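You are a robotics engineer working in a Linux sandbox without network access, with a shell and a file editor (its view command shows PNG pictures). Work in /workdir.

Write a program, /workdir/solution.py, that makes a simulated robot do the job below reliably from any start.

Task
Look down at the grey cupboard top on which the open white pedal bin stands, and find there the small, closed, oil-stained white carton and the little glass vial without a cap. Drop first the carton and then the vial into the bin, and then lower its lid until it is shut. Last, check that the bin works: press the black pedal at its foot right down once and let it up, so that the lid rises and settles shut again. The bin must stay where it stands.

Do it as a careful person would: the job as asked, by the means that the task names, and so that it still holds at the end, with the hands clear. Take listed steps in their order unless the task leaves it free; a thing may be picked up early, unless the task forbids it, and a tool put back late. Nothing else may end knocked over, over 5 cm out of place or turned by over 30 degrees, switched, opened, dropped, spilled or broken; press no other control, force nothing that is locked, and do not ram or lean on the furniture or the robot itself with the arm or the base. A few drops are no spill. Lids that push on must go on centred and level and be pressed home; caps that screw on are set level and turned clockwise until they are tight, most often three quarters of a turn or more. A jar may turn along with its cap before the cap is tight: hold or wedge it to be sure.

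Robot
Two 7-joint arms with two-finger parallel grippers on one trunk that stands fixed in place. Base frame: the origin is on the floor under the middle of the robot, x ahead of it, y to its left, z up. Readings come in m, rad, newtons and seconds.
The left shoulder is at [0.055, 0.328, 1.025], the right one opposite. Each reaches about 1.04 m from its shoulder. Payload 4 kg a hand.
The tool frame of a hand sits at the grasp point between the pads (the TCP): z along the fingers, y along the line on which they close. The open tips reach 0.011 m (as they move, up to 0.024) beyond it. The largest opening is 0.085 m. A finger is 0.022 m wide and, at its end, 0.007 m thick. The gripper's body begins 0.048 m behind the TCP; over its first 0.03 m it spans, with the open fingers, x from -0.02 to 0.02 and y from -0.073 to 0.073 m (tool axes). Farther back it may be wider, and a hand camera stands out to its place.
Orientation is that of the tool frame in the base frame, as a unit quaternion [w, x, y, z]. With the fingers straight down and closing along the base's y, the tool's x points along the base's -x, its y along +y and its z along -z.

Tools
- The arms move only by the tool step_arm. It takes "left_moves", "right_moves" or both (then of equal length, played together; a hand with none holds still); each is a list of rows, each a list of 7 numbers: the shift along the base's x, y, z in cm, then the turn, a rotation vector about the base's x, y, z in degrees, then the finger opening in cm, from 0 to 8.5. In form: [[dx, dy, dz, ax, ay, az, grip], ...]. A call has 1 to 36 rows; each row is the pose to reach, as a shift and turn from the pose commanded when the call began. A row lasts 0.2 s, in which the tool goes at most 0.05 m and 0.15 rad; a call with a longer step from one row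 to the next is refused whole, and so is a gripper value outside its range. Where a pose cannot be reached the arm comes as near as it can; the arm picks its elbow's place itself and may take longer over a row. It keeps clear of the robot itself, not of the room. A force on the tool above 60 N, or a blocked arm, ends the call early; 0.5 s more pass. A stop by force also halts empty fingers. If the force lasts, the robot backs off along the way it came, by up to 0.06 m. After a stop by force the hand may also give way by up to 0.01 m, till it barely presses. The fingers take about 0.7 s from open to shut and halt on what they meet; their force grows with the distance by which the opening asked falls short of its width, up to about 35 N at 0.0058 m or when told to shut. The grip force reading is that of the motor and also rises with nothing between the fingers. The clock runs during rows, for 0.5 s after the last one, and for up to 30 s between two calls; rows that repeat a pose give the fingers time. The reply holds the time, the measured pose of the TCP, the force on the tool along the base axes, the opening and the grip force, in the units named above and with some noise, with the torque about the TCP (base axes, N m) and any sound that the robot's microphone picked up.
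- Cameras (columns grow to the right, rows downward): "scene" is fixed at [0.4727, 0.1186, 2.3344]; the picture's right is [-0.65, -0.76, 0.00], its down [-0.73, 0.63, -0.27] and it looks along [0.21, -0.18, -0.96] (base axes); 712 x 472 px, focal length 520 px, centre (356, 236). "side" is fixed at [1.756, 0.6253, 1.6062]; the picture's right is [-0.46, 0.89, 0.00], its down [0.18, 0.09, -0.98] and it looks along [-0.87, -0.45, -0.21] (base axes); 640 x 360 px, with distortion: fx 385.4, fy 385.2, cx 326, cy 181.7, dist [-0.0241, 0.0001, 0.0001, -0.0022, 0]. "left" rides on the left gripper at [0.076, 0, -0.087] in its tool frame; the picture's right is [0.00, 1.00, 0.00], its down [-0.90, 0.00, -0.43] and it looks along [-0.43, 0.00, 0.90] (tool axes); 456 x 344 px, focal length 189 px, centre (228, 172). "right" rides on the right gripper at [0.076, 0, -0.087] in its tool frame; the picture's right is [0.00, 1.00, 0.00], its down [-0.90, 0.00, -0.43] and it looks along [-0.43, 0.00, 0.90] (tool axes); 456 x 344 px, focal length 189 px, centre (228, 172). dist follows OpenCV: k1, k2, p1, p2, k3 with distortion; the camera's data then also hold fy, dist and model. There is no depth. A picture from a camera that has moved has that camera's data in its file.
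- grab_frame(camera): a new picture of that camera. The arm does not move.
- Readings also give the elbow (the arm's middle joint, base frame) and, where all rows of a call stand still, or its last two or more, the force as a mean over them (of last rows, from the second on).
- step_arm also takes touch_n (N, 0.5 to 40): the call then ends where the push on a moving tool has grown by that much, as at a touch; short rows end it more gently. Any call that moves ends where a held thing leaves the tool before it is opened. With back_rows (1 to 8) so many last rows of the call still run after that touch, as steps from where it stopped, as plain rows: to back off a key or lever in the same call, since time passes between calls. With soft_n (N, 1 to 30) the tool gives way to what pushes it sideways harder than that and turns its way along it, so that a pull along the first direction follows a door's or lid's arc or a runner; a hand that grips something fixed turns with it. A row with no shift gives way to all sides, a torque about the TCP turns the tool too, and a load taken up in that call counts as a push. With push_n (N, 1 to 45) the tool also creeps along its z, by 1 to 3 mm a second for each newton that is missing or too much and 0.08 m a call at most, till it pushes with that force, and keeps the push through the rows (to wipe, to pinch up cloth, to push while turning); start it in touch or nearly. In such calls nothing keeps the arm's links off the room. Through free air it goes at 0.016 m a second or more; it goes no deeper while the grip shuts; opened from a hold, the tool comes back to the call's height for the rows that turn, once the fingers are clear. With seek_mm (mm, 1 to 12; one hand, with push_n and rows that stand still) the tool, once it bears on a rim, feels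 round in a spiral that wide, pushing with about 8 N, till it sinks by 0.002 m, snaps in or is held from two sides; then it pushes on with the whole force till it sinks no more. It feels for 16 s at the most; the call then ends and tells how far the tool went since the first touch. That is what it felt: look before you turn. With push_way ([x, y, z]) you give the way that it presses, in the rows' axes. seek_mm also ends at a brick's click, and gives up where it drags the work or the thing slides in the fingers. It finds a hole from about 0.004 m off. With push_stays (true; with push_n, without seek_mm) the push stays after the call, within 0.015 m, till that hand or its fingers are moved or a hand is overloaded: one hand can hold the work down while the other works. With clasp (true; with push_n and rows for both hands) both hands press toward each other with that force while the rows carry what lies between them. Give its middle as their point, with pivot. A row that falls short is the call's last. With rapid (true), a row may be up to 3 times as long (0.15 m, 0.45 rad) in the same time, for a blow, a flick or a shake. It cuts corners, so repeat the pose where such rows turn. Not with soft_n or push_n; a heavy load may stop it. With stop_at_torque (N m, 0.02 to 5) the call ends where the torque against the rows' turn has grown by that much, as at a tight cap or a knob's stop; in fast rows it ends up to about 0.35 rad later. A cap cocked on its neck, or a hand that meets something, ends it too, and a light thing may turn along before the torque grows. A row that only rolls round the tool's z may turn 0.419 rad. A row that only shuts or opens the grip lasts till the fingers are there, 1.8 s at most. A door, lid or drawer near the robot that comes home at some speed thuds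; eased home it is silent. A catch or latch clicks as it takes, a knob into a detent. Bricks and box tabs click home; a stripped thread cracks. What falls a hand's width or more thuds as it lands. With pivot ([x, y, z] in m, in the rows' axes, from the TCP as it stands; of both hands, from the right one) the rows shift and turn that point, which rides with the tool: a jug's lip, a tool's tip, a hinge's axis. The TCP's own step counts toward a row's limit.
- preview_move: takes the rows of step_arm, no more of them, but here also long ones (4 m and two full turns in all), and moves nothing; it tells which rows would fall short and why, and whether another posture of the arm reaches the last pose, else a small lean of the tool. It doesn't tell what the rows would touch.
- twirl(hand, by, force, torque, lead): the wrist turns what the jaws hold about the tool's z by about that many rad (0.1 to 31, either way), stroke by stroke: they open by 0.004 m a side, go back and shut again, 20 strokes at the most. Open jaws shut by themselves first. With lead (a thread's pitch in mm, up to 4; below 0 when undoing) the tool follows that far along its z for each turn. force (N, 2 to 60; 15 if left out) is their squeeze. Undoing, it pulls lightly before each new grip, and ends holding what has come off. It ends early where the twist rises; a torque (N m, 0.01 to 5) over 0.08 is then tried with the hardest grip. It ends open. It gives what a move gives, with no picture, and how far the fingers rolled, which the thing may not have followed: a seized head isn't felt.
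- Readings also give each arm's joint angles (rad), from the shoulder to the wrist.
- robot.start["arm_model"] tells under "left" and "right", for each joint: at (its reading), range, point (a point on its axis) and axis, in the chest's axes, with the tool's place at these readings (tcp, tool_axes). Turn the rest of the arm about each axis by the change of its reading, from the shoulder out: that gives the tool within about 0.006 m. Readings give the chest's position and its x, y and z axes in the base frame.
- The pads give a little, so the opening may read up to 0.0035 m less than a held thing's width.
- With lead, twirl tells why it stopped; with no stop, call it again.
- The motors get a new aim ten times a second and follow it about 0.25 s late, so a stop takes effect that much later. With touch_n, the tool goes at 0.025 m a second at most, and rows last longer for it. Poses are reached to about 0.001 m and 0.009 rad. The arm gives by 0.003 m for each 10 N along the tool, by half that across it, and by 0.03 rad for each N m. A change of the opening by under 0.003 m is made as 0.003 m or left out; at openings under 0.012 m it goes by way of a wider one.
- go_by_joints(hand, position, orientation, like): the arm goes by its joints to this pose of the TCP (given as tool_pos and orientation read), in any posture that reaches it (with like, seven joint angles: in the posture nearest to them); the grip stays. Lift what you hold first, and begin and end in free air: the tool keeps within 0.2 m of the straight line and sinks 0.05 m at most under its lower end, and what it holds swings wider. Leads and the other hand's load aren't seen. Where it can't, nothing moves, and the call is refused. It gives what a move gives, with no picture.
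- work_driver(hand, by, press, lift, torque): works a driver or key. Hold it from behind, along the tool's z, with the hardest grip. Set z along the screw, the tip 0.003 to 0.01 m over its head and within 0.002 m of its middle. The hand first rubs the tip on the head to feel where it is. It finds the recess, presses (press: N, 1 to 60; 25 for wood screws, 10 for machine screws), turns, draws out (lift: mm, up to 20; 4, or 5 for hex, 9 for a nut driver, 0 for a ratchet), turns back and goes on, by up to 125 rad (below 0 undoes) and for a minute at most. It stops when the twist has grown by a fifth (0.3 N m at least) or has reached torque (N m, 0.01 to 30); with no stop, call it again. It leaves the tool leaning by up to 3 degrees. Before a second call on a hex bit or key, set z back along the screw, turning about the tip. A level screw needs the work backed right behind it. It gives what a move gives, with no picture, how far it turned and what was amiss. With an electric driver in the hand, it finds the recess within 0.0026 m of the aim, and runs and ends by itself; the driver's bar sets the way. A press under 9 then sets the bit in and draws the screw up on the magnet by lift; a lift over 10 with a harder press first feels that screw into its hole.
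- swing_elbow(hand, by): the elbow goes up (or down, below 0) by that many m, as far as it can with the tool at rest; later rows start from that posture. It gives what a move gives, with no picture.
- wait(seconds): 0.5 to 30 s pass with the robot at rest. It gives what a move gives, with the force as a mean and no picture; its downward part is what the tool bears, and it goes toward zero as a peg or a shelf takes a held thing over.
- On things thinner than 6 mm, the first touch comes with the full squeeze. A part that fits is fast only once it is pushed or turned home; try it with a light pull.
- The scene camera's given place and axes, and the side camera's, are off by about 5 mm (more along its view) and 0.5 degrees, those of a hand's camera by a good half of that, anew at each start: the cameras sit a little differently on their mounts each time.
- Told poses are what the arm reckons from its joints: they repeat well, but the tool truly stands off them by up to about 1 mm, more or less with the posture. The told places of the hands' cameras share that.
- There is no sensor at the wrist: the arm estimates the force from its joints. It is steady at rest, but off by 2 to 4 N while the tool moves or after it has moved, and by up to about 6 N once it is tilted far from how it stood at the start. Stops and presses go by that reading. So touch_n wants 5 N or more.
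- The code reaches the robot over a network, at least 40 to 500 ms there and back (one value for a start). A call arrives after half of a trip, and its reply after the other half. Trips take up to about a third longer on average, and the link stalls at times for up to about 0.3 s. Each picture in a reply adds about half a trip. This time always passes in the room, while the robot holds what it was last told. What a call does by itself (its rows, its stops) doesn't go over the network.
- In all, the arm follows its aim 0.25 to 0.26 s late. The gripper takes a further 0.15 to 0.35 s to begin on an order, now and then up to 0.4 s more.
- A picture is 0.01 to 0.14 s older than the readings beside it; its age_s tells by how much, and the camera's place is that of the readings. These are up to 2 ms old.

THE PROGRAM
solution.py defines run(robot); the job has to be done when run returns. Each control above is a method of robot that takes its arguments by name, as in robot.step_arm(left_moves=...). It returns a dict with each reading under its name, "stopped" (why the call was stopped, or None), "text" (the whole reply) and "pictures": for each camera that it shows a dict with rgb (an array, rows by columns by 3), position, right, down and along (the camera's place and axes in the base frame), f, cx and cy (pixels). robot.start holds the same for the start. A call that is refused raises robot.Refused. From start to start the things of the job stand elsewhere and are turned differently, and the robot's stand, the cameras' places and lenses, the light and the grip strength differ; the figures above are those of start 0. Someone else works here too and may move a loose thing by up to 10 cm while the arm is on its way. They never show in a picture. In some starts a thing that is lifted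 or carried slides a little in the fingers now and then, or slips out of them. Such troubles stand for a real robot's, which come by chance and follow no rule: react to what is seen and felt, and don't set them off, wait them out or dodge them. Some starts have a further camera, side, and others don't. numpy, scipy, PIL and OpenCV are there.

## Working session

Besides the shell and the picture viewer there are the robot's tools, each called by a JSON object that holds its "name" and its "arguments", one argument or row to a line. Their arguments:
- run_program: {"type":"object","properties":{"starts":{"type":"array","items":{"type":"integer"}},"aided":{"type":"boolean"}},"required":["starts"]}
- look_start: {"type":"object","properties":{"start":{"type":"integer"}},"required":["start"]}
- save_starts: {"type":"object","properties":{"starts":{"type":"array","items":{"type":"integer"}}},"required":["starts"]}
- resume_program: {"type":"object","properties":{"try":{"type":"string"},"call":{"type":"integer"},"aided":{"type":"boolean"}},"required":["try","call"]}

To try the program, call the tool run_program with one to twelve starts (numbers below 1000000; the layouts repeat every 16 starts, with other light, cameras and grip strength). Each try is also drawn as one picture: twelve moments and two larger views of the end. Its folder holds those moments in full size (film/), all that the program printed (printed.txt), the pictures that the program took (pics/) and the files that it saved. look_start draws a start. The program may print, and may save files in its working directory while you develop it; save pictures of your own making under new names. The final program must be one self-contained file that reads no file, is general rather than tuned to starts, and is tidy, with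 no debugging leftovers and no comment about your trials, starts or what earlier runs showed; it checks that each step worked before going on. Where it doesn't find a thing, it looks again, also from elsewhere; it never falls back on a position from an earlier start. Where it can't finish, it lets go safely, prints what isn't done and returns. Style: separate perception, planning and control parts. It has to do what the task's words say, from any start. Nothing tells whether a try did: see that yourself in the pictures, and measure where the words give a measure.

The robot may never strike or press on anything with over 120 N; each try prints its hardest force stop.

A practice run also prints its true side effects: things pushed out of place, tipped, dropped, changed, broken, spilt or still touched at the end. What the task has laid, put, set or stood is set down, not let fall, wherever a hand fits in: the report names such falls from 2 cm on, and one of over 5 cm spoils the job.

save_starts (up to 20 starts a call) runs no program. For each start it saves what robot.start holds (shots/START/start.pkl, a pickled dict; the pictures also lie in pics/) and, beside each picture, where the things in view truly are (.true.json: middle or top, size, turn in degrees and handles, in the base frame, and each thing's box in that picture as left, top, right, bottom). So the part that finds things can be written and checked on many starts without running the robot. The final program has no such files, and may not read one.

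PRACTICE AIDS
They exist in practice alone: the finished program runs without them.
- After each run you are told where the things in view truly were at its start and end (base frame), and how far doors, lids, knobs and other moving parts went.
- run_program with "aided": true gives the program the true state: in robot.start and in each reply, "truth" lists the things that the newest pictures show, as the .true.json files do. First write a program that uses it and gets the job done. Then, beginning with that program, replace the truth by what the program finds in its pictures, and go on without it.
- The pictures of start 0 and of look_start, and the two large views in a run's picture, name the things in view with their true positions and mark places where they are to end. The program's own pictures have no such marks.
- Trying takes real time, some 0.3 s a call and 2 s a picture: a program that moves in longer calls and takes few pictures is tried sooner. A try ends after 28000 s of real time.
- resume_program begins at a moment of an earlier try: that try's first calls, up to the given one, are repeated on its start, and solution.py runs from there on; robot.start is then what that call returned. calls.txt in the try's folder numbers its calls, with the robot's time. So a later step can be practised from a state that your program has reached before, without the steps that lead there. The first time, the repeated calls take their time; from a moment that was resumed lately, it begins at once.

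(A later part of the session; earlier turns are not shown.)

```bash
cd /workdir; cat > tr.py <<'E'
import json,pickle,sys,glob,os
def truth(i):
    t={}
    for f in glob.glob(f'shots/{i}/pics/*.true.json'):
        for x in json.load(open(f))['things']: t.setdefault(x['name'],x)
    return t
def load(i): return pickle.load(open(f'shots/{i}/start.pkl','rb'))
if __name__=='__main__':
  for i in sorted(int(x) for x in os.listdir('shots')):
    t=truth(i)
    s=load(i)
    c,v,b,l,p=[t.get(k) for k in ['oil-stained carton','capless vial','bin','pedal bin lid','pedal']]
    print(i,'C',c['centre'],c['size'],c['yaw'],'V',v['centre'],v['size'],'B',b and (b['top'],b['size'],b['yaw']))
    print('    L',l['centre'],l['handles'],l['pivot'],l['axis'],l['now'],'P',p and (p['centre'],p['handles'],p['pivot'],p['shut_open']), [k for k in t if k not in ['oil-stained carton','capless vial','bin','pedal bin lid','pedal','carton lid']])
    print('    ',list(s['pictures']),s['pictures']['scene']['position'],s['pictures']['scene']['f'],s['pictures']['left']['f'],s['pictures']['left']['rgb'].shape,s['left_tool_pos'],s['chest position'],[k for k in s['pictures'] if 'dist' in s['pictures'][k]])
E
python3 tr.py
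```

```text
0 C [0.62, 0.297, 0.88] [0.038, 0.118, 0.041] 140.0 V [0.65, -0.382, 0.877] [0.016, 0.016, 0.034] B ([0.692, -0.02, 0.884], [0.176, 0.176], -135.0)
    L [0.797, -0.125, 1.334] [[0.795, -0.123, 1.47]] [0.78, -0.108, 1.209] [0.71, 0.71, 0.0] 94.0 P ([0.586, 0.086, 0.899], [[0.584, 0.088, 0.904]], [0.759, -0.087, 0.896], [0.0, 6.0]) []
     ['scene', 'right', 'left', 'side'] [0.4727 0.1186 2.3344] 520.3 188.8 (344, 456, 3) [0.3735, 0.3354, 1.1297] [-0.0001, -0.0002, 1.0249] ['side']
1 C [0.606, -0.112, 0.88] [0.038, 0.118, 0.041] 74.0 V [0.619, -0.713, 0.877] [0.016, 0.016, 0.034] B None
    L [0.785, -0.465, 1.334] [[0.783, -0.463, 1.47]] [0.768, -0.448, 1.209] [0.71, 0.71, 0.0] 94.0 P ([0.574, -0.254, 0.899], [[0.572, -0.252, 0.904]], [0.747, -0.427, 0.896], [0.0, 6.0]) ['pedal bin']
     ['scene', 'right', 'left', 'side'] [1.3895 0.1266 2.0444] 555.4 188.8 (344, 456, 3) [0.3736, 0.3351, 1.1294] [-0.0001, 0.0001, 1.0249] ['side']
2 C [0.585, 0.474, 0.88] [0.038, 0.118, 0.041] 59.0 V [0.595, -0.211, 0.877] [0.016, 0.016, 0.034] B ([0.635, 0.08, 0.884], [0.176, 0.176], -135.0)
    L [0.74, -0.025, 1.334] [[0.738, -0.023, 1.47]] [0.723, -0.008, 1.209] [0.71, 0.71, 0.0] 94.0 P ([0.529, 0.186, 0.899], [[0.527, 0.188, 0.904]], [0.702, 0.013, 0.896], [0.0, 6.0]) ['pedal bin']
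     ['scene', 'right', 'left', 'side'] [1.5715 0.6486 2.0587] 573.9 188.8 (344, 456, 3) [0.374, 0.3355, 1.1294] [0.0, 0.0, 1.0248] ['side']
3 C [0.609, 0.379, 0.88] [0.038, 0.118, 0.041] 143.0 V [0.664, -0.311, 0.877] [0.016, 0.016, 0.034] B None
    L [0.785, -0.181, 1.334] [[0.783, -0.179, 1.47]] [0.768, -0.164, 1.209] [0.71, 0.71, 0.0] 94.0 P ([0.574, 0.03, 0.899], [[0.572, 0.032, 0.904]], [0.747, -0.143, 0.896], [0.0, 6.0]) ['pedal bin']
     ['scene', 'right', 'left', 'side'] [ 0.1999 -0.4725  2.1303] 505.0 188.8 (344, 456, 3) [0.3736, 0.3354, 1.1292] [-0.0, -0.0001, 1.0247] ['side']
4 C [0.626, 0.443, 0.88] [0.038, 0.118, 0.041] 84.0 V [0.643, -0.25, 0.877] [0.016, 0.016, 0.034] B ([0.68, -0.014, 0.884], [0.176, 0.176], -135.0)
    L [0.785, -0.119, 1.334] [[0.783, -0.117, 1.47]] [0.768, -0.102, 1.209] [0.71, 0.71, 0.0] 94.0 P ([0.574, 0.092, 0.899], [[0.572, 0.094, 0.904]], [0.747, -0.081, 0.896], [0.0, 6.0]) []
     ['scene', 'right', 'left', 'side'] [1.5627 0.6022 2.1096] 561.1 188.8 (344, 456, 3) [0.3735, 0.3353, 1.1295] [-0.0001, 0.0, 1.0249] ['side']
5 C [0.557, 0.076, 0.88] [0.038, 0.118, 0.041] 53.0 V [0.636, -0.513, 0.877] [0.016, 0.016, 0.034] B None
    L [0.812, -0.253, 1.334] [[0.809, -0.252, 1.47]] [0.789, -0.248, 1.209] [0.21, 0.98, 0.0] 94.0 P ([0.52, -0.191, 0.899], [[0.517, -0.19, 0.904]], [0.76, -0.242, 0.896], [0.0, 6.0]) ['pedal bin']
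     ['scene', 'right', 'left', 'side'] [ 0.4006 -0.9199  1.9778] 384.7 188.8 (344, 456, 3) [0.3741, 0.3352, 1.1292] [-0.0, -0.0001, 1.0247] ['side']
6 C [0.615, 0.203, 0.88] [0.038, 0.118, 0.041] -148.0 V [0.595, -0.368, 0.877] [0.016, 0.016, 0.034] B ([0.68, -0.096, 0.884], [0.176, 0.176], -135.0)
    L [0.785, -0.201, 1.334] [[0.783, -0.199, 1.47]] [0.768, -0.184, 1.209] [0.71, 0.71, 0.0] 94.0 P ([0.574, 0.01, 0.899], [[0.572, 0.012, 0.904]], [0.747, -0.163, 0.896], [0.0, 6.0]) ['pedal bin']
     ['scene', 'right', 'left', 'side'] [0.5265 0.1555 2.3194] 480.9 188.8 (344, 456, 3) [0.3737, 0.3356, 1.1296] [-0.0, -0.0, 1.0249] ['side']
7 C [0.628, 0.34, 0.88] [0.038, 0.118, 0.041] -120.0 V [0.636, -0.135, 0.877] [0.016, 0.016, 0.034] B None
    L [0.759, -0.025, 1.334] [[0.757, -0.023, 1.47]] [0.742, -0.008, 1.209] [0.71, 0.71, 0.0] 94.0 P ([0.548, 0.186, 0.899], [[0.546, 0.188, 0.904]], [0.721, 0.013, 0.896], [0.0, 6.0]) ['pedal bin']
     ['scene', 'right', 'left', 'side'] [1.4775 0.6937 2.0327] 551.7 188.8 (344, 456, 3) [0.3735, 0.3356, 1.1294] [0.0001, 0.0002, 1.0246] ['side']
8 C [0.613, 0.313, 0.88] [0.038, 0.118, 0.041] 113.0 V [0.632, -0.391, 0.877] [0.016, 0.016, 0.034] B ([0.679, -0.07, 0.884], [0.176, 0.176], -135.0)
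    L [0.784, -0.175, 1.334] [[0.782, -0.173, 1.47]] [0.767, -0.158, 1.209] [0.71, 0.71, 0.0] 94.0 P ([0.573, 0.036, 0.899], [[0.571, 0.038, 0.904]], [0.746, -0.137, 0.896], [0.0, 6.0]) ['pedal bin']
     ['scene', 'right', 'left', 'side'] [ 0.1848 -0.5941  2.0896] 444.2 188.8 (344, 456, 3) [0.3739, 0.3361, 1.1298] [0.0001, 0.0001, 1.0247] ['side']
9 C [0.579, 0.329, 0.88] [0.038, 0.118, 0.041] -20.0 V [0.62, -0.394, 0.877] [0.016, 0.016, 0.034] B ([0.663, -0.02, 0.884], [0.176, 0.176], -135.0)
    L [0.768, -0.125, 1.334] [[0.766, -0.123, 1.47]] [0.751, -0.108, 1.209] [0.71, 0.71, 0.0] 94.0 P ([0.557, 0.086, 0.899], [[0.555, 0.088, 0.904]], [0.73, -0.087, 0.896], [0.0, 6.0]) []
     ['scene', 'right', 'left', 'side'] [3.0250e-01 2.0000e-04 2.3355e+00] 537.3 188.8 (344, 456, 3) [0.3738, 0.3355, 1.1298] [0.0001, 0.0001, 1.0248] ['side']
10 C [0.656, 0.25, 0.88] [0.038, 0.118, 0.041] -153.0 V [0.601, -0.289, 0.877] [0.016, 0.016, 0.034] B ([0.68, -0.012, 0.884], [0.176, 0.176], -135.0)
    L [0.785, -0.117, 1.334] [[0.783, -0.115, 1.47]] [0.768, -0.1, 1.209] [0.71, 0.71, 0.0] 94.0 P ([0.574, 0.094, 0.899], [[0.572, 0.096, 0.904]], [0.747, -0.079, 0.896], [0.0, 6.0]) []
     ['scene', 'right', 'left', 'side'] [0.2353 0.0066 2.2471] 464.4 188.8 (344, 456, 3) [0.3732, 0.3357, 1.1293] [-0.0001, 0.0, 1.0248] ['side']
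11 C [0.877, -0.13, 0.88] [0.038, 0.118, 0.041] 27.0 V [0.506, -0.472, 0.877] [0.016, 0.016, 0.034] B None
    L [0.703, -0.526, 1.334] [[0.703, -0.523, 1.47]] [0.703, -0.503, 1.209] [1.0, 0.0, 0.0] 94.0 P ([0.703, -0.228, 0.899], [[0.703, -0.225, 0.904]], [0.703, -0.473, 0.896], [0.0, 6.0]) ['pedal bin']
     ['scene', 'right', 'left', 'side'] [0.4349 0.2962 2.326 ] 523.7 188.8 (344, 456, 3) [0.3736, 0.3353, 1.1289] [0.0001, -0.0002, 1.0247] ['side']
12 C [0.649, 0.278, 0.88] [0.038, 0.118, 0.041] -60.0 V [0.645, -0.342, 0.877] [0.016, 0.016, 0.034] B ([0.68, -0.045, 0.884], [0.176, 0.176], -135.0)
    L [0.785, -0.15, 1.334] [[0.783, -0.148, 1.47]] [0.768, -0.133, 1.209] [0.71, 0.71, 0.0] 94.0 P ([0.574, 0.061, 0.899], [[0.572, 0.063, 0.904]], [0.747, -0.112, 0.896], [0.0, 6.0]) []
     ['scene', 'right', 'left', 'side'] [ 0.3671 -0.7232  2.007 ] 410.6 188.8 (344, 456, 3) [0.3735, 0.3355, 1.1295] [-0.0001, -0.0001, 1.0248] ['side']
13 C [0.661, 0.691, 0.88] [0.038, 0.118, 0.041] -97.0 V [0.674, -0.048, 0.877] [0.016, 0.016, 0.034] B None
    L [0.815, 0.175, 1.334] [[0.813, 0.177, 1.47]] [0.798, 0.192, 1.209] [0.71, 0.71, 0.0] 94.0 P ([0.604, 0.386, 0.899], [[0.602, 0.388, 0.904]], [0.777, 0.213, 0.896], [0.0, 6.0]) ['spray bottle trigger', 'sponge', 'spray bottle']
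     ['scene', 'right', 'left', 'side'] [-0.099   0.7254  2.1082] 432.3 188.8 (344, 456, 3) [0.1858, 0.6474, 1.1293] [-0.0001, 0.0001, 1.0248] ['side']
14 C [0.699, 0.396, 0.88] [0.038, 0.118, 0.041] -136.0 V [0.688, -0.423, 0.877] [0.016, 0.016, 0.034] B None
    L [0.825, -0.175, 1.334] [[0.823, -0.173, 1.47]] [0.808, -0.158, 1.209] [0.71, 0.71, 0.0] 94.0 P ([0.614, 0.036, 0.899], [[0.612, 0.038, 0.904]], [0.787, -0.137, 0.896], [0.0, 6.0]) []
     ['scene', 'right', 'left', 'side'] [ 0.4881 -0.6976  2.1217] 446.6 188.8 (344, 456, 3) [0.3735, 0.3353, 1.1294] [0.0001, -0.0002, 1.0247] ['side']
15 C [0.551, 0.416, 0.88] [0.038, 0.118, 0.041] 128.0 V [0.585, -0.144, 0.877] [0.016, 0.016, 0.034] B ([0.63, 0.136, 0.884], [0.176, 0.176], -135.0)
    L [0.735, 0.031, 1.334] [[0.733, 0.033, 1.47]] [0.718, 0.048, 1.209] [0.71, 0.71, 0.0] 94.0 P ([0.524, 0.242, 0.899], [[0.522, 0.244, 0.904]], [0.697, 0.069, 0.896], [0.0, 6.0]) ['spray bottle trigger', 'sample box lid', 'sponge', 'pedal bin', 'lidded sample box', 'flip-off cap', 'spray bottle', 'green-capped vial']
     ['scene', 'right', 'left', 'side'] [1.1387 0.3649 2.0885] 496.7 188.8 (344, 456, 3) [0.3726, 0.3352, 1.1291] [0.0, 0.0, 1.0249] ['side']
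16 C [0.62, 0.297, 0.88] [0.038, 0.118, 0.041] 140.0 V [0.65, -0.382, 0.877] [0.016, 0.016, 0.034] B ([0.692, -0.02, 0.884], [0.176, 0.176], -135.0)
    L [0.797, -0.125, 1.334] [[0.795, -0.123, 1.47]] [0.78, -0.108, 1.209] [0.71, 0.71, 0.0] 94.0 P ([0.586, 0.086, 0.899], [[0.584, 0.088, 0.904]], [0.759, -0.087, 0.896], [0.0, 6.0]) []
     ['scene', 'right', 'left', 'side'] [ 0.2787 -0.0453  2.3047] 517.7 188.8 (344, 456, 3) [0.3737, 0.3351, 1.1298] [0.0001, -0.0001, 1.0247] ['side']
17 C [0.606, -0.112, 0.88] [0.038, 0.118, 0.041] 74.0 V [0.619, -0.713, 0.877] [0.016, 0.016, 0.034] B None
    L [0.785, -0.465, 1.334] [[0.783, -0.463, 1.47]] [0.768, -0.448, 1.209] [0.71, 0.71, 0.0] 94.0 P ([0.574, -0.254, 0.899], [[0.572, -0.252, 0.904]], [0.747, -0.427, 0.896], [0.0, 6.0]) ['pedal bin']
     ['scene', 'right', 'left', 'side'] [1.4643 0.2232 1.8903] 504.2 188.8 (344, 456, 3) [0.3738, 0.3356, 1.1294] [0.0001, 0.0001, 1.0246] ['side']
18 C [0.585, 0.474, 0.88] [0.038, 0.118, 0.041] 59.0 V [0.595, -0.211, 0.877] [0.016, 0.016, 0.034] B None
    L [0.74, -0.025, 1.334] [[0.738, -0.023, 1.47]] [0.723, -0.008, 1.209] [0.71, 0.71, 0.0] 94.0 P ([0.529, 0.186, 0.899], [[0.527, 0.188, 0.904]], [0.702, 0.013, 0.896], [0.0, 6.0]) ['pedal bin']
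     ['scene', 'right', 'left', 'side'] [1.1284 0.2821 2.1562] 525.0 188.8 (344, 456, 3) [0.373, 0.3352, 1.1293] [0.0, -0.0001, 1.0249] ['side']
19 C [0.609, 0.379, 0.88] [0.038, 0.118, 0.041] 143.0 V [0.664, -0.311, 0.877] [0.016, 0.016, 0.034] B None
    L [0.785, -0.181, 1.334] [[0.783, -0.179, 1.47]] [0.768, -0.164, 1.209] [0.71, 0.71, 0.0] 94.0 P ([0.574, 0.03, 0.899], [[0.572, 0.032, 0.904]], [0.747, -0.143, 0.896], [0.0, 6.0]) ['pedal bin']
     ['scene', 'right', 'left', 'side'] [ 0.201  -0.4452  2.1478] 516.4 188.8 (344, 456, 3) [0.3735, 0.3356, 1.1294] [-0.0001, -0.0001, 1.0246] ['side']
```

```bash
cd /workdir; python3 -c "
from tr import *
for i in [1,5,11,13,15]:
    t=truth(i); s=load(i)
    print(i,t.get('pedal bin'))
    print({k:s[k] for k in s if 'tool_pos' in k or 'orient' in k or 'joint' in k})
print(truth(15))
"
cat > mont2.py <<'E'
from tr import *
import numpy as np, cv2
for g in range(2):
    rows=[]
    ims=[]
    for i in range(8*g,8*g+8):
        p=load(i)['pictures']
        for c in ['right','left']:
            im=p[c]['rgb'][:,:,::-1].copy()
            cv2.putText(im,str(i)+c,(5,25),0,0.9,(0,255,255),2); ims.append(im)
    cv2.imwrite(f'v/hand{g}.png',np.vstack([np.hstack(ims[4*k:4*k+4]) for k in range(4)]))
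ims=[]
for i in range(16):
    im=load(i)['pictures']['side']['rgb'][:,:,::-1].copy(); print(im.shape)
    im=cv2.resize(im,(480,270))
    cv2.putText(im,str(i),(5,25),0,0.9,(0,255,255),2); ims.append(im)
cv2.imwrite(f'v/side.png',np.vstack([np.hstack(ims[4*k:4*k+4]) for k in range(4)]))
E
python3 mont2.py
```

```text
1 {'name': 'pedal bin', 'centre': [0.68, -0.36, 1.032], 'size': [0.25, 0.25, 0.345], 'yaw': -135.0, 'tilt': 0, 'foot_top_z': [0.86, 1.205], 'box': [315, 189, 382, 297]}
{'left_tool_pos': [0.3736, 0.3351, 1.1294], 'left_orientation': [0.0, 0.001, 1.0, 0.0], 'left_joint angles': [-1.861, -0.255, -1.456, 1.567, -0.255, 1.604, -2.74], 'right_tool_pos': [0.3742, -0.3357, 1.1294], 'right_orientation': [0.001, 0.0, 1.0, 0.0], 'right_joint angles': [-1.916, -0.386, -1.332, 1.569, -0.377, 1.66, -2.574]}
5 {'name': 'pedal bin', 'centre': [0.667, -0.222, 1.032], 'size': [0.25, 0.25, 0.345], 'yaw': -102.0, 'tilt': 0, 'foot_top_z': [0.86, 1.205], 'box': [332, 194, 398, 300]}
{'left_tool_pos': [0.3741, 0.3352, 1.1292], 'left_orientation': [0.001, 0.001, 1.0, 0.001], 'left_joint angles': [-1.859, -0.257, -1.456, 1.567, -0.255, 1.602, -2.742], 'right_tool_pos': [0.3732, -0.3352, 1.129], 'right_orientation': [-0.001, -0.001, 1.0, 0.0], 'right_joint angles': [-1.916, -0.384, -1.333, 1.569, -0.374, 1.662, -2.574]}
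11 {'name': 'pedal bin', 'centre': [0.703, -0.378, 1.032], 'size': [0.25, 0.25, 0.345], 'yaw': 180.0, 'tilt': 0, 'foot_top_z': [0.86, 1.205], 'box': [246, 186, 315, 300]}
{'left_tool_pos': [0.3736, 0.3353, 1.1289], 'left_orientation': [0.0, 0.0, 1.0, 0.0], 'left_joint angles': [1.904, -0.579, 1.161, 1.62, 0.536, 1.749, 2.435], 'right_tool_pos': [0.3735, -0.3352, 1.1294], 'right_orientation': [0.0, 0.0, 1.0, 0.0], 'right_joint angles': [2.04, -0.733, 1.047, 1.618, 0.653, 1.874, 2.238]}
13 None
{'left_tool_pos': [0.1858, 0.6474, 1.1293], 'left_orientation': [0.0, 0.0, 1.0, 0.0], 'left_joint angles': [-1.614, 0.086, -0.461, 1.511, 0.038, 1.553, -1.988], 'right_tool_pos': [0.3742, -0.3357, 1.1298], 'right_orientation': [0.001, 0.001, 1.0, 0.0], 'right_joint angles': [-1.918, -0.386, -1.33, 1.567, -0.377, 1.662, -2.576]}
15 {'name': 'pedal bin', 'centre': [0.63, 0.136, 1.032], 'size': [0.25, 0.25, 0.345], 'yaw': -135.0, 'tilt': 0, 'foot_top_z': [0.86, 1.205], 'box': [263, 168, 346, 266]}
{'left_tool_pos': [0.3726, 0.3352, 1.1291], 'left_orientation': [-0.002, -0.001, 1.0, 0.0], 'left_joint angles': [-1.859, -0.257, -1.454, 1.569, -0.253, 1.606, -2.744], 'right_tool_pos': [0.3736, -0.3352, 1.1292], 'right_orientation': [0.0, -0.001, 1.0, 0.0], 'right_joint angles': [-1.915, -0.384, -1.332, 1.569, -0.375, 1.662, -2.576]}
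{'oil-stained carton': {'name': 'oil-stained carton', 'centre': [0.551, 0.416, 0.88], 'size': [0.038, 0.118, 0.041], 'yaw': 128.0, 'tilt': 0, 'foot_top_z': [0.86, 0.901], 'box': [239, 291, 274, 304]}, 'bin': {'name': 'bin', 'top': [0.63, 0.136, 0.884], 'size': [0.176, 0.176], 'yaw': -135.0}, 'capless vial': {'name': 'capless vial', 'centre': [0.585, -0.144, 0.877], 'size': [0.016, 0.016, 0.034], 'yaw': 76.0, 'tilt': 0, 'foot_top_z': [0.86, 0.894]}, 'pedal bin lid': {'name': 'pedal bin lid', 'centre': [0.735, 0.031, 1.334], 'handles': [[0.733, 0.033, 1.47]], 'moves': 'turns', 'axis': [0.71, 0.71, 0.0], 'pivot': [0.718, 0.048, 1.209], 'now': 94.0, 'shut_open': [0.0, 94.0], 'box': [268, 121, 357, 173]}, 'pedal': {'name': 'pedal', 'centre': [0.524, 0.242, 0.899], 'handles': [[0.522, 0.244, 0.904]], 'moves': 'turns', 'axis': [-0.71, -0.71, 0.0], 'pivot': [0.697, 0.069, 0.896], 'now': -0.0, 'shut_open': [0.0, 6.0], 'box': [287, 247, 314, 280]}, 'carton lid': {'name': 'carton lid', 'centre': [0.551, 0.416, 0.902], 'handles': [[0.561, 0.403, 0.902]], 'moves': 'turns', 'axis': [-0.79, -0.61, 0.0], 'pivot': [0.54, 0.431, 0.902], 'now': -0.0, 'shut_open': [0.0, 165.0], 'box': [238, 282, 273, 303]}, 'spray bottle trigger': {'name': 'spray bottle trigger', 'centre': [0.37, -0.678, 1.045], 'handles': [[0.37, -0.671, 1.04]], 'moves': 'turns', 'axis': [-1.0, 0.0, 0.0], 'pivot': [0.37, -0.682, 1.068], 'now': -0.0, 'shut_open': [0.0, 20.0]}, 'sample box lid': {'name': 'sample box lid', 'centre': [0.608, -0.45, 0.868], 'handles': [[0.571, -0.447, 0.868]], 'moves': 'turns', 'axis': [0.07, 1.0, 0.0], 'pivot': [0.643, -0.452, 0.867], 'now': -0.0, 'shut_open': [0.0, 115.0], 'box': [419, 145, 444, 166]}, 'sponge': {'name': 'sponge', 'centre': [0.37, -0.568, 0.836], 'corners': [[0.4, -0.612, 0.823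], [0.4, -0.523, 0.823], [0.34, -0.523, 0.823], [0.34, -0.612, 0.849]], 'top_z': 0.852}, 'pedal bin': {'name': 'pedal bin', 'centre': [0.63, 0.136, 1.032], 'size': [0.25, 0.25, 0.345], 'yaw': -135.0, 'tilt': 0, 'foot_top_z': [0.86, 1.205], 'box': [263, 168, 346, 266]}, 'lidded sample box': {'name': 'lidded sample box', 'centre': [0.61, -0.45, 0.843], 'size': [0.09, 0.065, 0.046], 'yaw': -94.0, 'tilt': 0, 'foot_top_z': [0.82, 0.866], 'box': [416, 145, 444, 171]}, 'flip-off cap': {'name': 'flip-off cap', 'centre': [0.59, -0.595, 0.856], 'size': [0.015, 0.015, 0.004], 'yaw': -90.0, 'tilt': 0, 'foot_top_z': [0.854, 0.858]}, 'spray bottle': {'name': 'spray bottle', 'centre': [0.37, -0.715, 0.955], 'size': [0.111, 0.058, 0.27], 'yaw': -90.0, 'tilt': 0, 'foot_top_z': [0.82, 1.09], 'box': [532, 139, 555, 159]}, 'green-capped vial': {'name': 'green-capped vial', 'centre': [0.59, -0.595, 0.837], 'size': [0.016, 0.016, 0.034], 'yaw': -90.0, 'tilt': 0, 'foot_top_z': [0.82, 0.854]}}
(360, 640, 3)
(360, 640, 3)
(360, 640, 3)
(360, 640, 3)
(360, 640, 3)
(360, 640, 3)
(360, 640, 3)
(360, 640, 3)
(360, 640, 3)
(360, 640, 3)
(360, 640, 3)
(360, 640, 3)
(360, 640, 3)
(360, 640, 3)
(360, 640, 3)
(360, 640, 3)
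```

View /workdir/v/hand0.png

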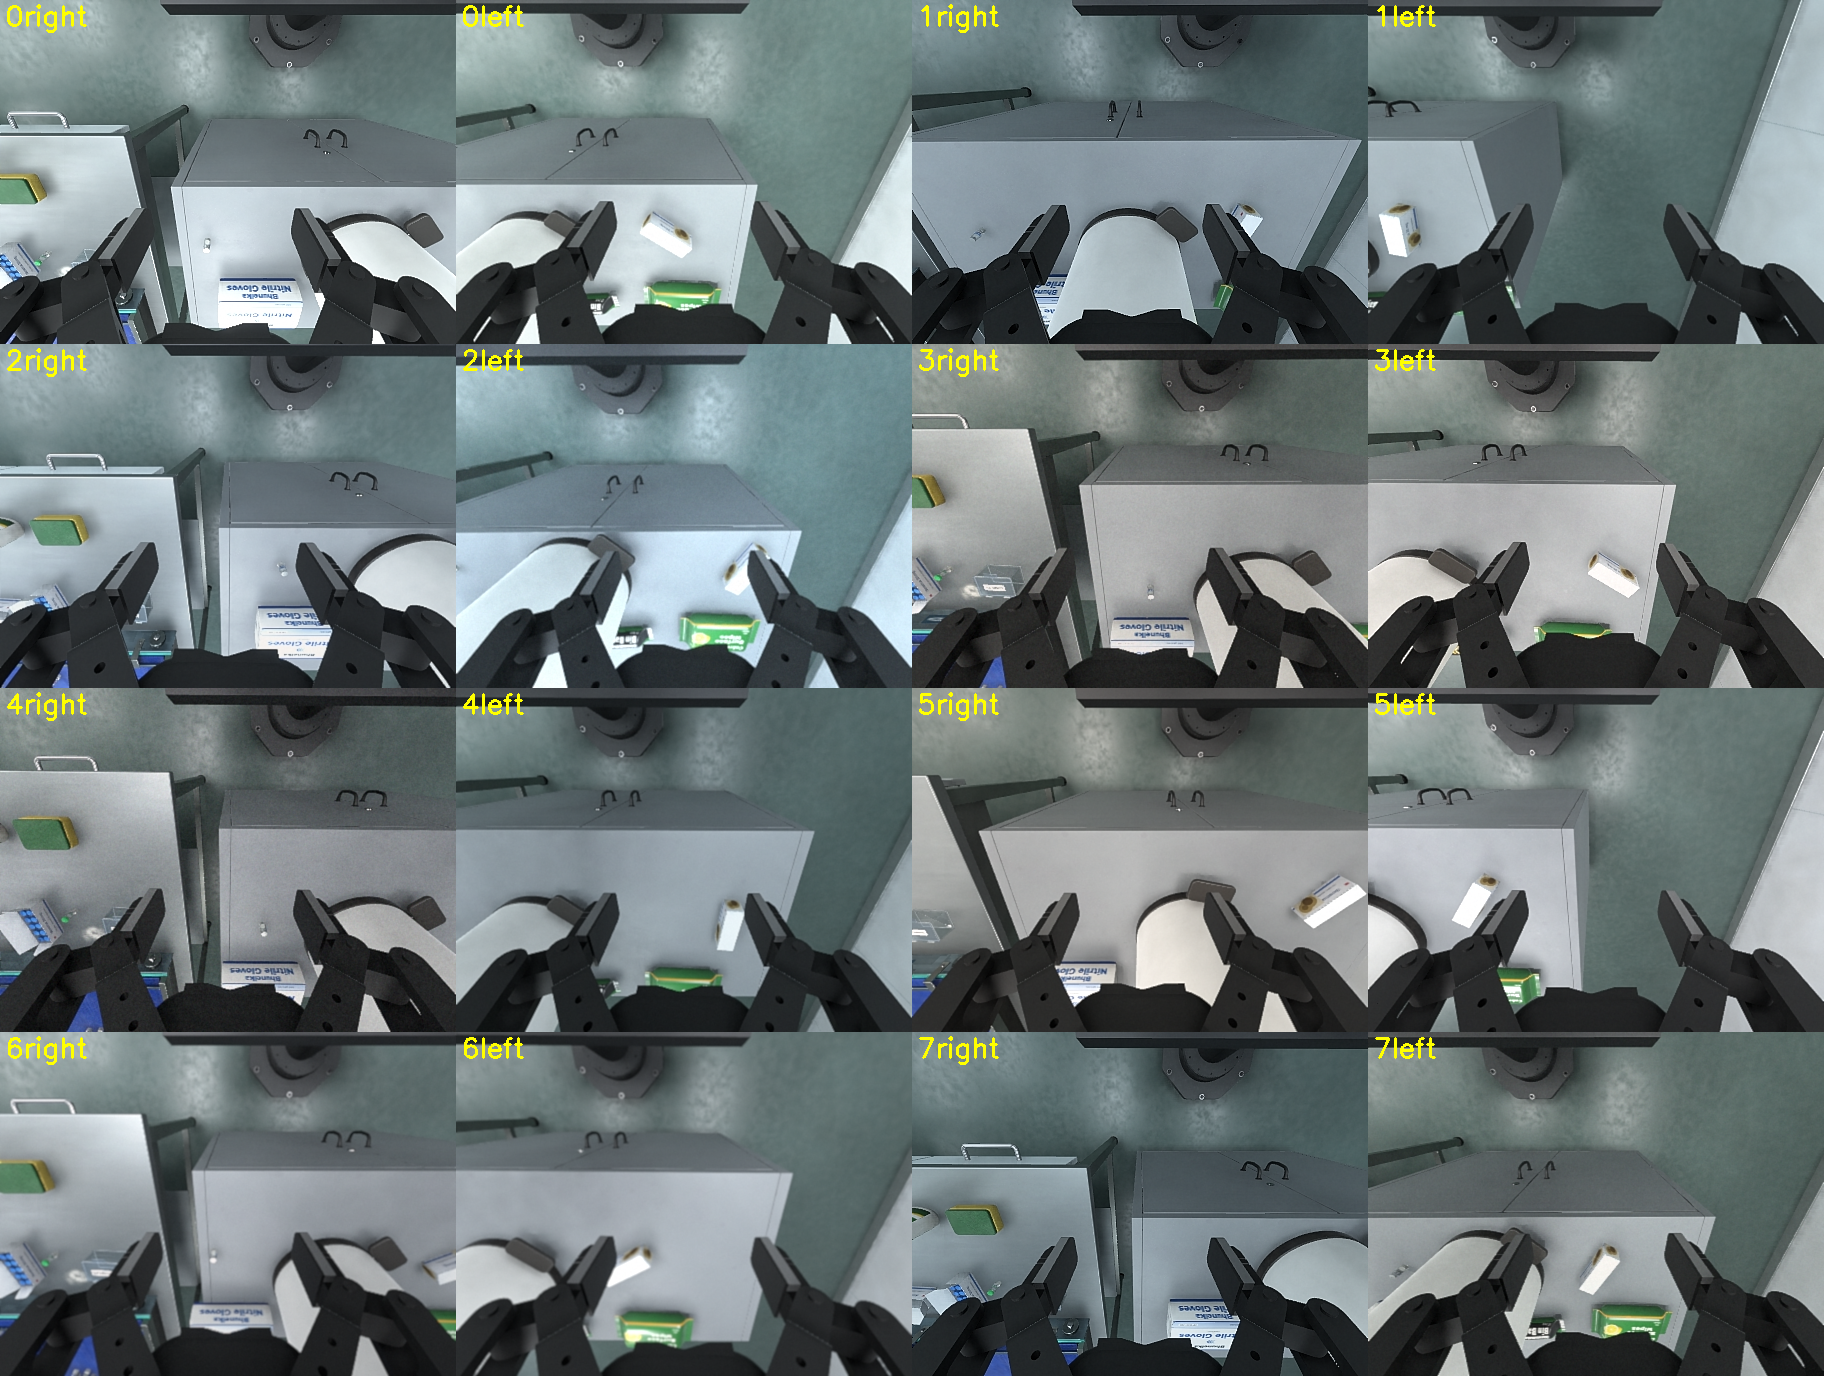

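View /workdir/v/side.png

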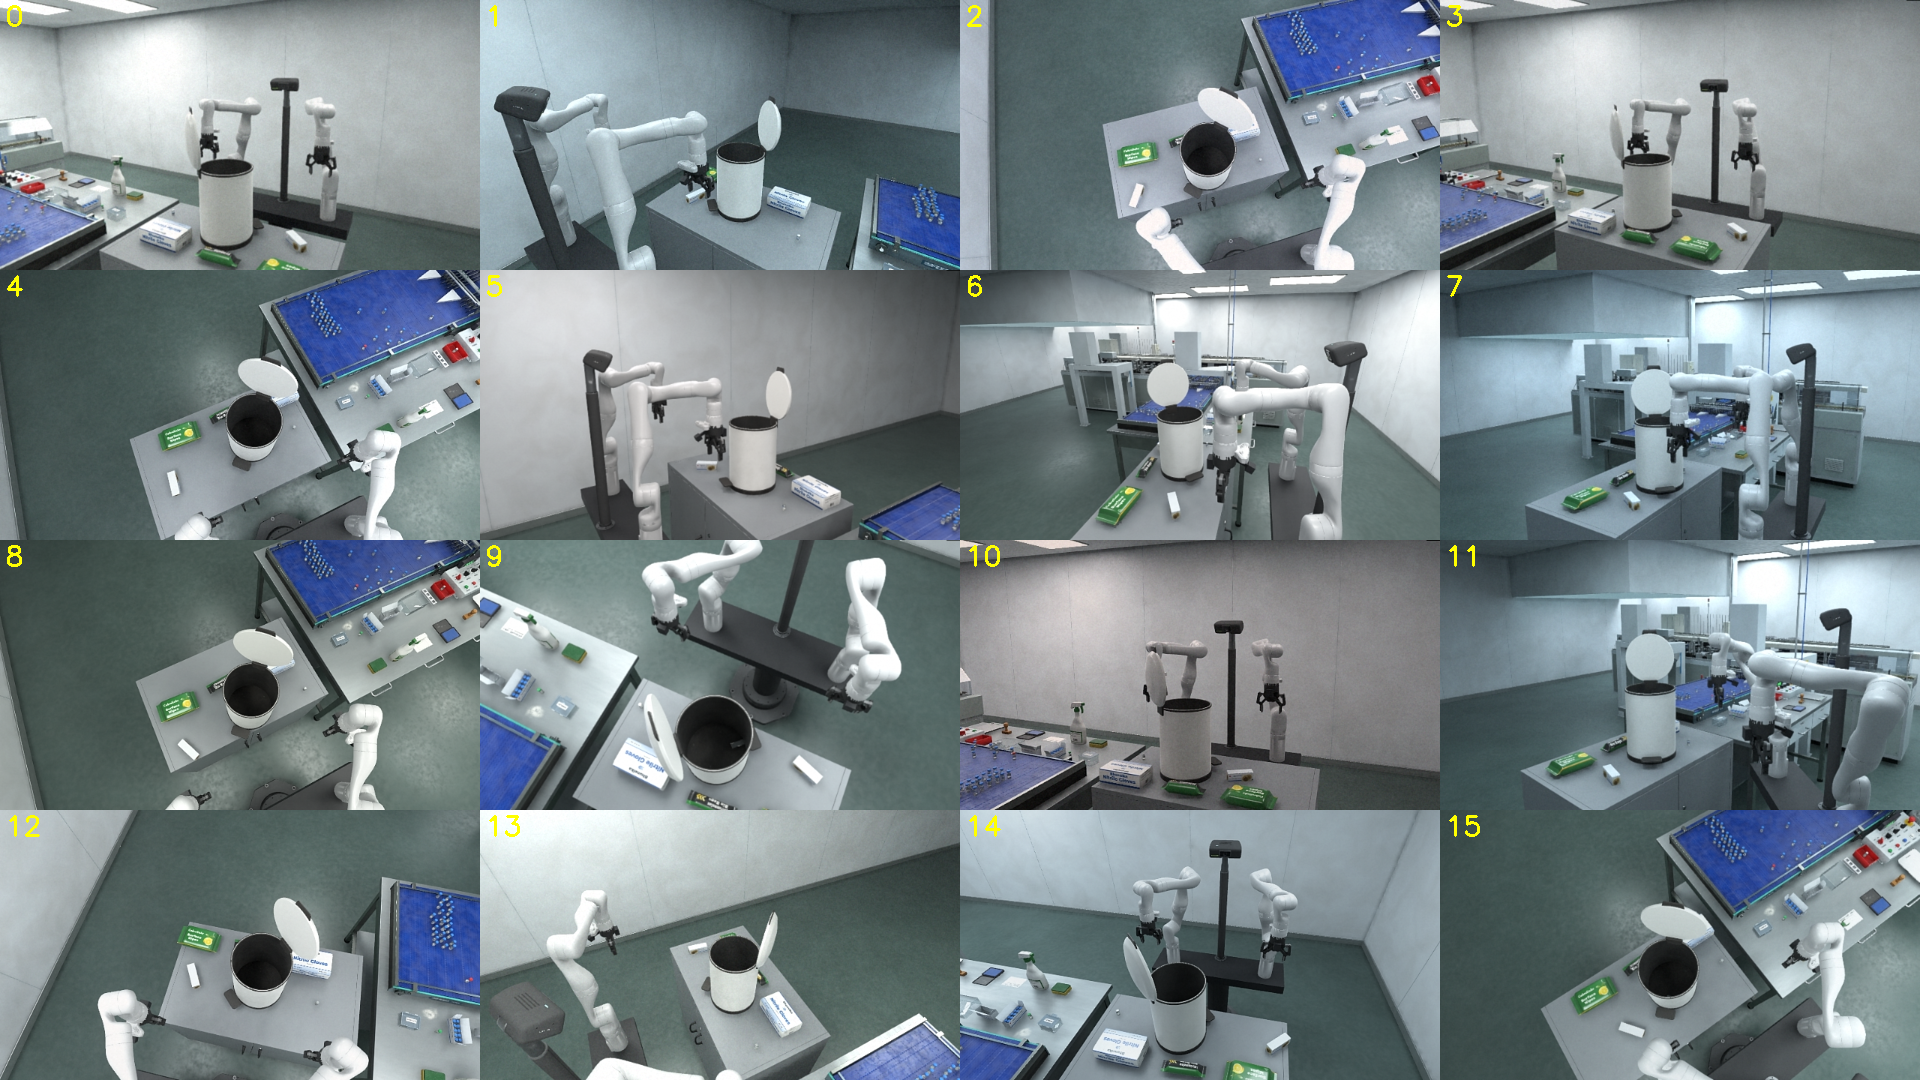

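```bash
cd /workdir; cat > z.py <<'E'
from tr import *
import numpy as np, cv2
def proj(p,X):
    d=np.asarray(X)-p['position']; z=d@p['along']
    return np.array([p['cx']+p['f']*(d@p['right'])/z,p['cy']+p['f']*(d@p['down'])/z])
def crop(p,X,r,s):
    u=proj(p,X); M=np.array([[s/(2*r),0,s/2-u[0]*s/(2*r)],[0,s/(2*r),s/2-u[1]*s/(2*r)]])
    return cv2.warpAffine(p['rgb'][:,:,::-1],M,(s,s),flags=cv2.INTER_CUBIC)
if __name__=='__main__':
    r1=[];r2=[]
    for i in [0,1,2,3,4,6,9,15]:
        s=load(i);t=truth(i)
        r1.append(crop(s['pictures']['scene'],t['capless vial']['centre'],20,180)); r2.append(crop(s['pictures']['right'],t['capless vial']['centre'],20,180))
    r3=[]
    for i in [1,3,9,13]:
        s=load(i);t=truth(i)
        c=(np.array(t['pedal']['centre'])+t['pedal bin lid']['centre'])/2+[0,0,.05]
        r3.append(crop(s['pictures']['scene'],c,125,360))
    cv2.imwrite('v/z.png',np.vstack([np.hstack(r1),np.hstack(r2),np.hstack(r3)]))
E
python3 z.py
```

```text
(no output)
```

View /workdir/v/z.png

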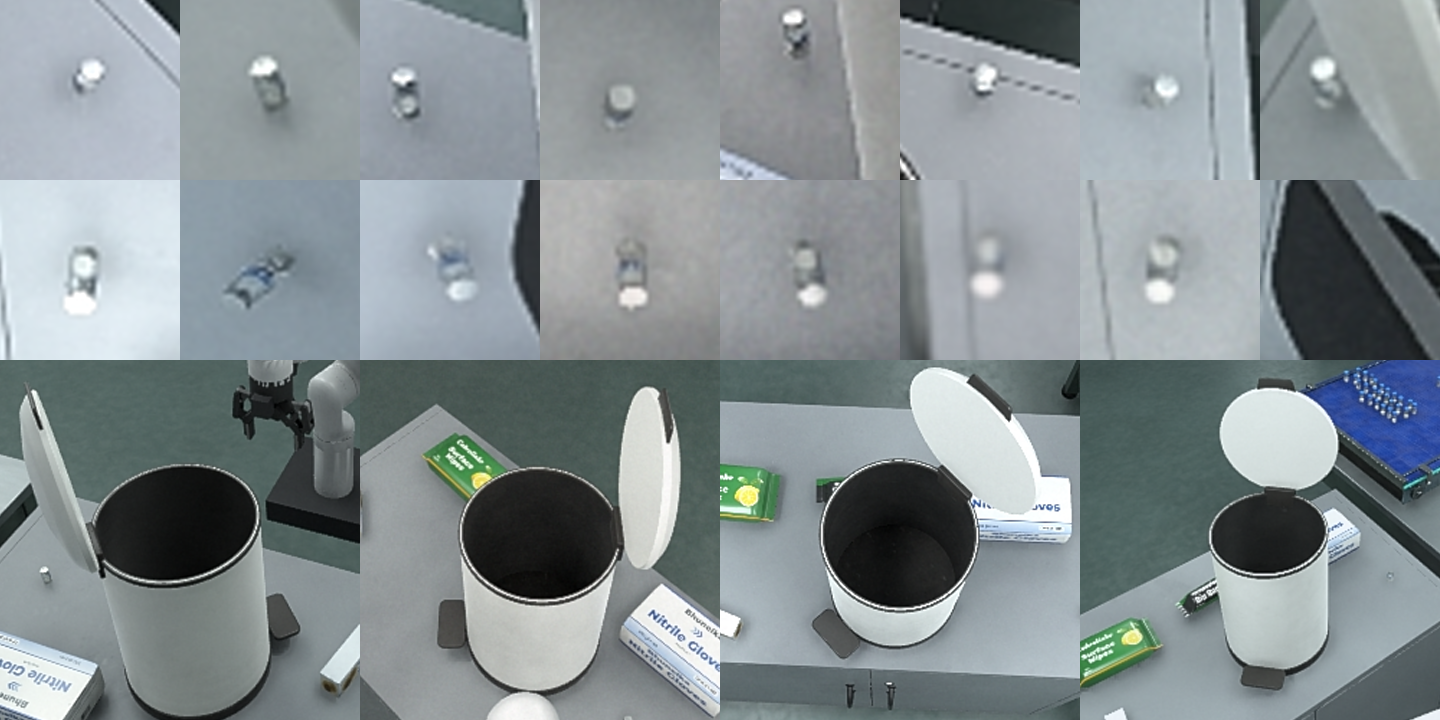

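```bash
cd /workdir; cat > lib.py <<'E'
import numpy as np, cv2, time, pickle
from scipy.spatial.transform import Rotation as Rot
UP=np.array([0,0,1.])
def unit(v): v=np.asarray(v,float); return v/np.linalg.norm(v)
def rotm(v): return cv2.Rodrigues(np.asarray(v,float))[0]
def rotv(R): return Rot.from_matrix(R).as_rotvec()
def q2R(q): return Rot.from_quat([q[1],q[2],q[3],q[0]]).as_matrix()
def R2q(R): x,y,z,w=Rot.from_matrix(R).as_quat(); return [float(w),float(x),float(y),float(z)]
def frame(z,y):
    z=unit(z); y=unit(np.asarray(y,float)-np.dot(y,z)*z); return np.column_stack([np.cross(y,z),y,z])
def azim(a): return np.array([np.cos(a),np.sin(a),0.])
def tilted(az,tilt,roll=0):
    z=np.sin(tilt)*azim(az)-np.cos(tilt)*UP
    return frame(z,azim(az+np.pi/2))@rotm([0,0,roll])
class Kin:
    def __init__(s,start,hand):
        m=start['arm_model'][hand]; c=np.array(start['chest position'])
        s.q0=np.array(m['at']); s.lo,s.hi=np.array(m['range']).T
        s.pts=np.array(m['point'])+c; s.ax=np.array([unit(a) for a in m['axis']])
        s.tcp=np.array(m['tcp'])+c; T=np.array(m['tool_axes']); s.R0=frame(T[2],T[1])
    def fk(s,q):
        R=np.eye(3);t=np.zeros(3);P=[];A=[]
        for i in range(7):
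            P.append(R@s.pts[i]+t);A.append(R@s.ax[i])
            Ri=rotm(s.ax[i]*(q[i]-s.q0[i])); t=t+R@(s.pts[i]-Ri@s.pts[i]); R=R@Ri
        return R@s.tcp+t,R@s.R0,np.array(P),np.array(A)
    def ik(s,p,R,q,n=60):
        q=np.array(q,float)
        for _ in range(n):
            pp,RR,P,A=s.fk(q); e=np.r_[p-pp,0.3*rotv(R@RR.T)]
            if np.linalg.norm(e)<3e-4: return q,True
            J=np.vstack([np.cross(A,pp-P).T,0.3*A.T])
            dq=J.T@np.linalg.solve(J@J.T+1e-4*np.eye(6),e)
            dq*=min(1,0.3/np.abs(dq).max()); q=np.clip(q+dq,s.lo+.03,s.hi-.03)
        return q,False
class Bot:
    def __init__(s,robot):
        s.r=robot; s.last=robot.start
        st=robot.start if 'arm_model' in robot.start else pickle.load(open('/workdir/shots/0/start.pkl','rb'))
        s.kin={h:Kin(st,h) for h in('left','right')}
        s.cmd={h:s.pose(h) for h in('left','right')}; s.grip={h:min(8.5,s.last[h+'_width']*100) for h in s.cmd}
    def pose(s,h): return np.array(s.last[h+'_tool_pos']),q2R(s.last[h+'_orientation'])
    def q(s,h): return np.array(s.last[h+'_joint angles'])
    def rows(s,h,way,grip=None,step=0.04,turn=0.13,hold=0):
        p0,R0=s.cmd[h]; p,R=p0,R0; g=s.grip[h] if grip is None else grip; out=[]
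        for p1,R1 in way:
            w=rotv(R1@R.T); n=max(1,int(np.ceil(max(np.linalg.norm(p1-p)/step,np.linalg.norm(w)/turn))))
            for k in range(1,n+1):
                out.append([*((p+(p1-p)*k/n-p0)*100),*np.degrees(rotv(rotm(w*k/n)@R@R0.T)),g])
            p,R=np.array(p1),R1
        out+= [out[-1]]*hold
        return [[float(x) for x in r] for r in out]
    def move(s,h,way,grip=None,step=0.04,turn=0.13,hold=0,**kw):
        rows=s.rows(h,way,grip,step,turn,hold)
        s.last=s.r.step_arm(**{h+'_moves':rows},**kw)
        if grip is not None: s.grip[h]=grip
        s.cmd[h]=s.pose(h) if s.last['stopped'] else (np.array(way[-1][0]),way[-1][1])
        return s.last
    def joints(s,h,p,R,like=None):
        kw={} if like is None else {'like':[float(x) for x in like]}
        s.last=s.r.go_by_joints(hand=h,position=[float(x) for x in p],orientation=R2q(R),**kw); s.cmd[h]=(np.array(p),R); return s.last
E
cat > solution.py <<'E'
import sys; sys.path.insert(0,'/workdir')
from lib import *
def run(robot):
    b=Bot(robot); np.set_printoptions(precision=3,suppress=True,linewidth=200)
    print([a for a in dir(robot) if not a.startswith('_')])
    def go(h,p,R,**kw):
        k=b.kin[h]; q=b.q(h); p0,R0=b.cmd[h]; w=rotv(R@R0.T)
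        for u in np.linspace(0,1,15): q,ok=k.ik(p0+(np.array(p)-p0)*u,rotm(w*u)@R0,q)
        r=b.move(h,[(np.array(p),R)],**kw)
        print(h,p,'sim',q,ok,k.fk(q)[2][3],'\n   real',b.q(h),r[h+'_elbow'],r[h+'_tool_pos'],k.fk(b.q(h))[0],r['stopped'],r['clock'],list(r.get('pictures',{})))
        return r
    r=go('left',[0.42,0.3,1.2],tilted(-0.2,0.5)); print(r['text']); print(r.keys())
    print(robot.preview_move(left_moves=[[10,0,0,0,0,0,8.5],[50,0,0,0,0,0,8.5]]))
    go('right',[0.45,-0.35,1.2],tilted(0.1,0.5))
    go('right',[0.58,-0.38,1.0],tilted(0,0.3))
    go('right',[0.63,-0.38,0.94],tilted(0,0.3))
    go('right',[0.45,-0.35,1.2],tilted(0.1,0.5))
    go('right',[0.45,-0.6,1.2],tilted(-0.5,0.5))
    go('left',[0.5,0.18,1.05],tilted(-0.7,0.5))
    go('left',[0.45,0.2,1.35],tilted(-0.7,0.7))
    go('left',[0.6,0.07,1.4],tilted(-0.5,0.9))
    r=robot.grab_frame(camera='scene'); print(r.keys(), r['text'])
    p,R=np.array([0.45,0.3,1.3]),tilted(0,0.5)
    q,ok=b.kin['left'].ik(p,R,b.q('left')); r=b.joints('left',p,R,q); print(q,ok,r['text'])
E
```

```text
(no output)
```

{"name": "run_program", "arguments": {
  "starts": [0],
  "aided": true
}}

```text
start 0: the program ran to its end; ended at 24 s after 12 calls; force stops 0; side effects: none; picture: runs/002_start0/film.png
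truly, at the start (base frame, m): oil-stained carton middle [0.62, 0.297, 0.88], turned 140.0 degrees; bin top [0.692, -0.02, 0.884], turned -135.0 degrees; capless vial middle [0.65, -0.382, 0.877], turned 141.0 degrees; pedal bin lid middle [0.797, -0.125, 1.334], turned to 94.0 degrees (shut 0.0, open 94.0); pedal middle [0.586, 0.086, 0.899], turned to -0.0 degrees (shut 0.0, open 6.0); carton lid middle [0.62, 0.297, 0.902], turned to -0.0 degrees (shut 0.0, open 165.0)
truly, at the end (base frame, m): oil-stained carton middle [0.62, 0.297, 0.88], turned 140.0 degrees; bin top [0.692, -0.02, 0.884], turned -135.0 degrees; capless vial middle [0.65, -0.382, 0.877], turned 141.0 degrees; pedal bin lid middle [0.797, -0.125, 1.334], turned to 94.0 degrees (shut 0.0, open 94.0); pedal middle [0.586, 0.086, 0.899], turned to -0.0 degrees (shut 0.0, open 6.0); spray bottle trigger middle [0.52, -0.928, 1.045], turned to -0.0 degrees (shut 0.0, open 20.0); sponge middle [0.52, -0.818, 0.836]; carton lid middle [0.62, 0.297, 0.902], turned to -0.0 degrees (shut 0.0, open 165.0)
truly, parts that move: pedal bin lid turns from 0 (shut) to 94 (open) degrees: 94 at the start, 94 to 94 on the way, 94 at the end; pedal turns from 0 (shut) to 6 (open) degrees: -0 at the start, -0 to -0 on the way, -0 at the end; carton lid turns from 0 (shut) to 165 (open) degrees: -0 at the start, -0 to -0 on the way, -0 at the end; sample box lid turns from 0 (shut) to 115 (open) degrees: -0 at the start, -0 to -0 on the way, -0 at the end; spray bottle trigger turns from 0 (shut) to 20 (open) degrees: -0 at the start, -0 to -0 on the way, -0 at the end
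l [-2.546 -0.606 -1.902  1.609 -0.801  1.131 -2.349] [0.255, -0.1809, 1.367] [0.58, -0.38, 0.9999] [ 0.58 -0.38  1.  ] None 5.9 []
right [0.63, -0.38, 0.94] sim [-2.659 -0.755 -2.017  1.548 -0.928  1.074 -2.317] True [ 0.312 -0.182  1.327] 
   real [-2.653 -0.766 -1.998  1.546 -0.941  1.086 -2.311] [0.3139, -0.1781, 1.3242] [0.6299, -0.3799, 0.9395] [ 0.63  -0.381  0.94 ] None 7.0 []
right [0.45, -0.35, 1.2] sim [-1.498 -0.318 -0.883  1.612 -0.57   1.347 -2.431] True [ 0.042 -0.195  1.423] 
   real [-1.548 -0.346 -0.892  1.616 -0.602  1.367 -2.398] [0.049, -0.1831, 1.419] [0.4489, -0.3498, 1.199] [ 0.449 -0.35   1.199] None 9.6 []
right [0.45, -0.6, 1.2] sim [-1.448  0.081 -0.865  1.434  0.014  1.157 -3.024] False [ 0.056 -0.36   1.445] 
   real [-1.541  0.093 -0.976  1.435  0.038  1.154 -3.061] [0.053, -0.3642, 1.444] [0.4502, -0.5997, 1.1993] [ 0.45 -0.6   1.2 ] None 12.2 []
left [0.5, 0.18, 1.05] sim [-2.017 -0.258 -1.892  1.847 -0.741  0.955 -2.008] True [0.096 0.222 1.43 ] 
   real [-1.997 -0.269 -1.861  1.85  -0.756  0.962 -1.997] [0.0961, 0.217, 1.4288] [0.5, 0.1804, 1.0495] [0.5   0.18  1.049] None 14.6 []
left [0.45, 0.2, 1.35] sim [-1.712  0.214 -2.082  1.176 -0.059  1.412 -2.768] True [0.033 0.411 1.437] 
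   real [-1.724  0.211 -2.091  1.173 -0.059  1.415 -2.766] [0.0331, 0.4092, 1.4371] [0.4496, 0.2001, 1.3508] [0.45  0.2   1.351] None 17.1 []
left [0.6, 0.07, 1.4] sim [-2.102 -0.362 -1.82   0.829 -0.833  1.359 -2.717] True [0.127 0.19  1.416] 
   real [-2.114 -0.354 -1.854  0.824 -0.805  1.356 -2.728] [0.127, 0.1931, 1.4169] [0.5993, 0.0707, 1.4005] [0.6   0.071 1.4  ] None 19.9 []
dict_keys(['stopped', 'text', 'taken', 'truth', 'pictures']) taken
[-1.227 -0.2   -0.953  1.233 -0.278  1.529 -2.958] True clock: 24.2
left_tool_pos: [0.4499, 0.2996, 1.3004]
left_orientation: [0.249, 0.001, 0.969, 0.001]
left_contact_force: [-0.3, 0.7, 0.4]
left_wrist_torque: [-0.07, 0.14, -0.17]
left_width: 0.0852
left_grasp_force: 0.2
left_joint angles: [-1.264, -0.216, -0.962, 1.234, -0.304, 1.532, -2.936]
left_elbow: [0.023, 0.2409, 1.435]
right_tool_pos: [0.4502, -0.5997, 1.1994]
right_orientation: [0.24, 0.24, 0.939, -0.061]
right_contact_force: [-1.2, -0.2, -0.4]
right_wrist_torque: [0.03, -0.25, 0.01]
right_width: 0.0852
right_grasp_force: 0.1
right_joint angles: [-1.543, 0.093, -0.977, 1.435, 0.038, 1.154, -3.061]
right_elbow: [0.053, -0.3642, 1.444]
chest position: [-0.0001, -0.0002, 1.0249]
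chest axes: [[1.0, 0.0, 0.0], [0.0, 1.0, 0.0], [0.0, 0.0, 1.0]]
```

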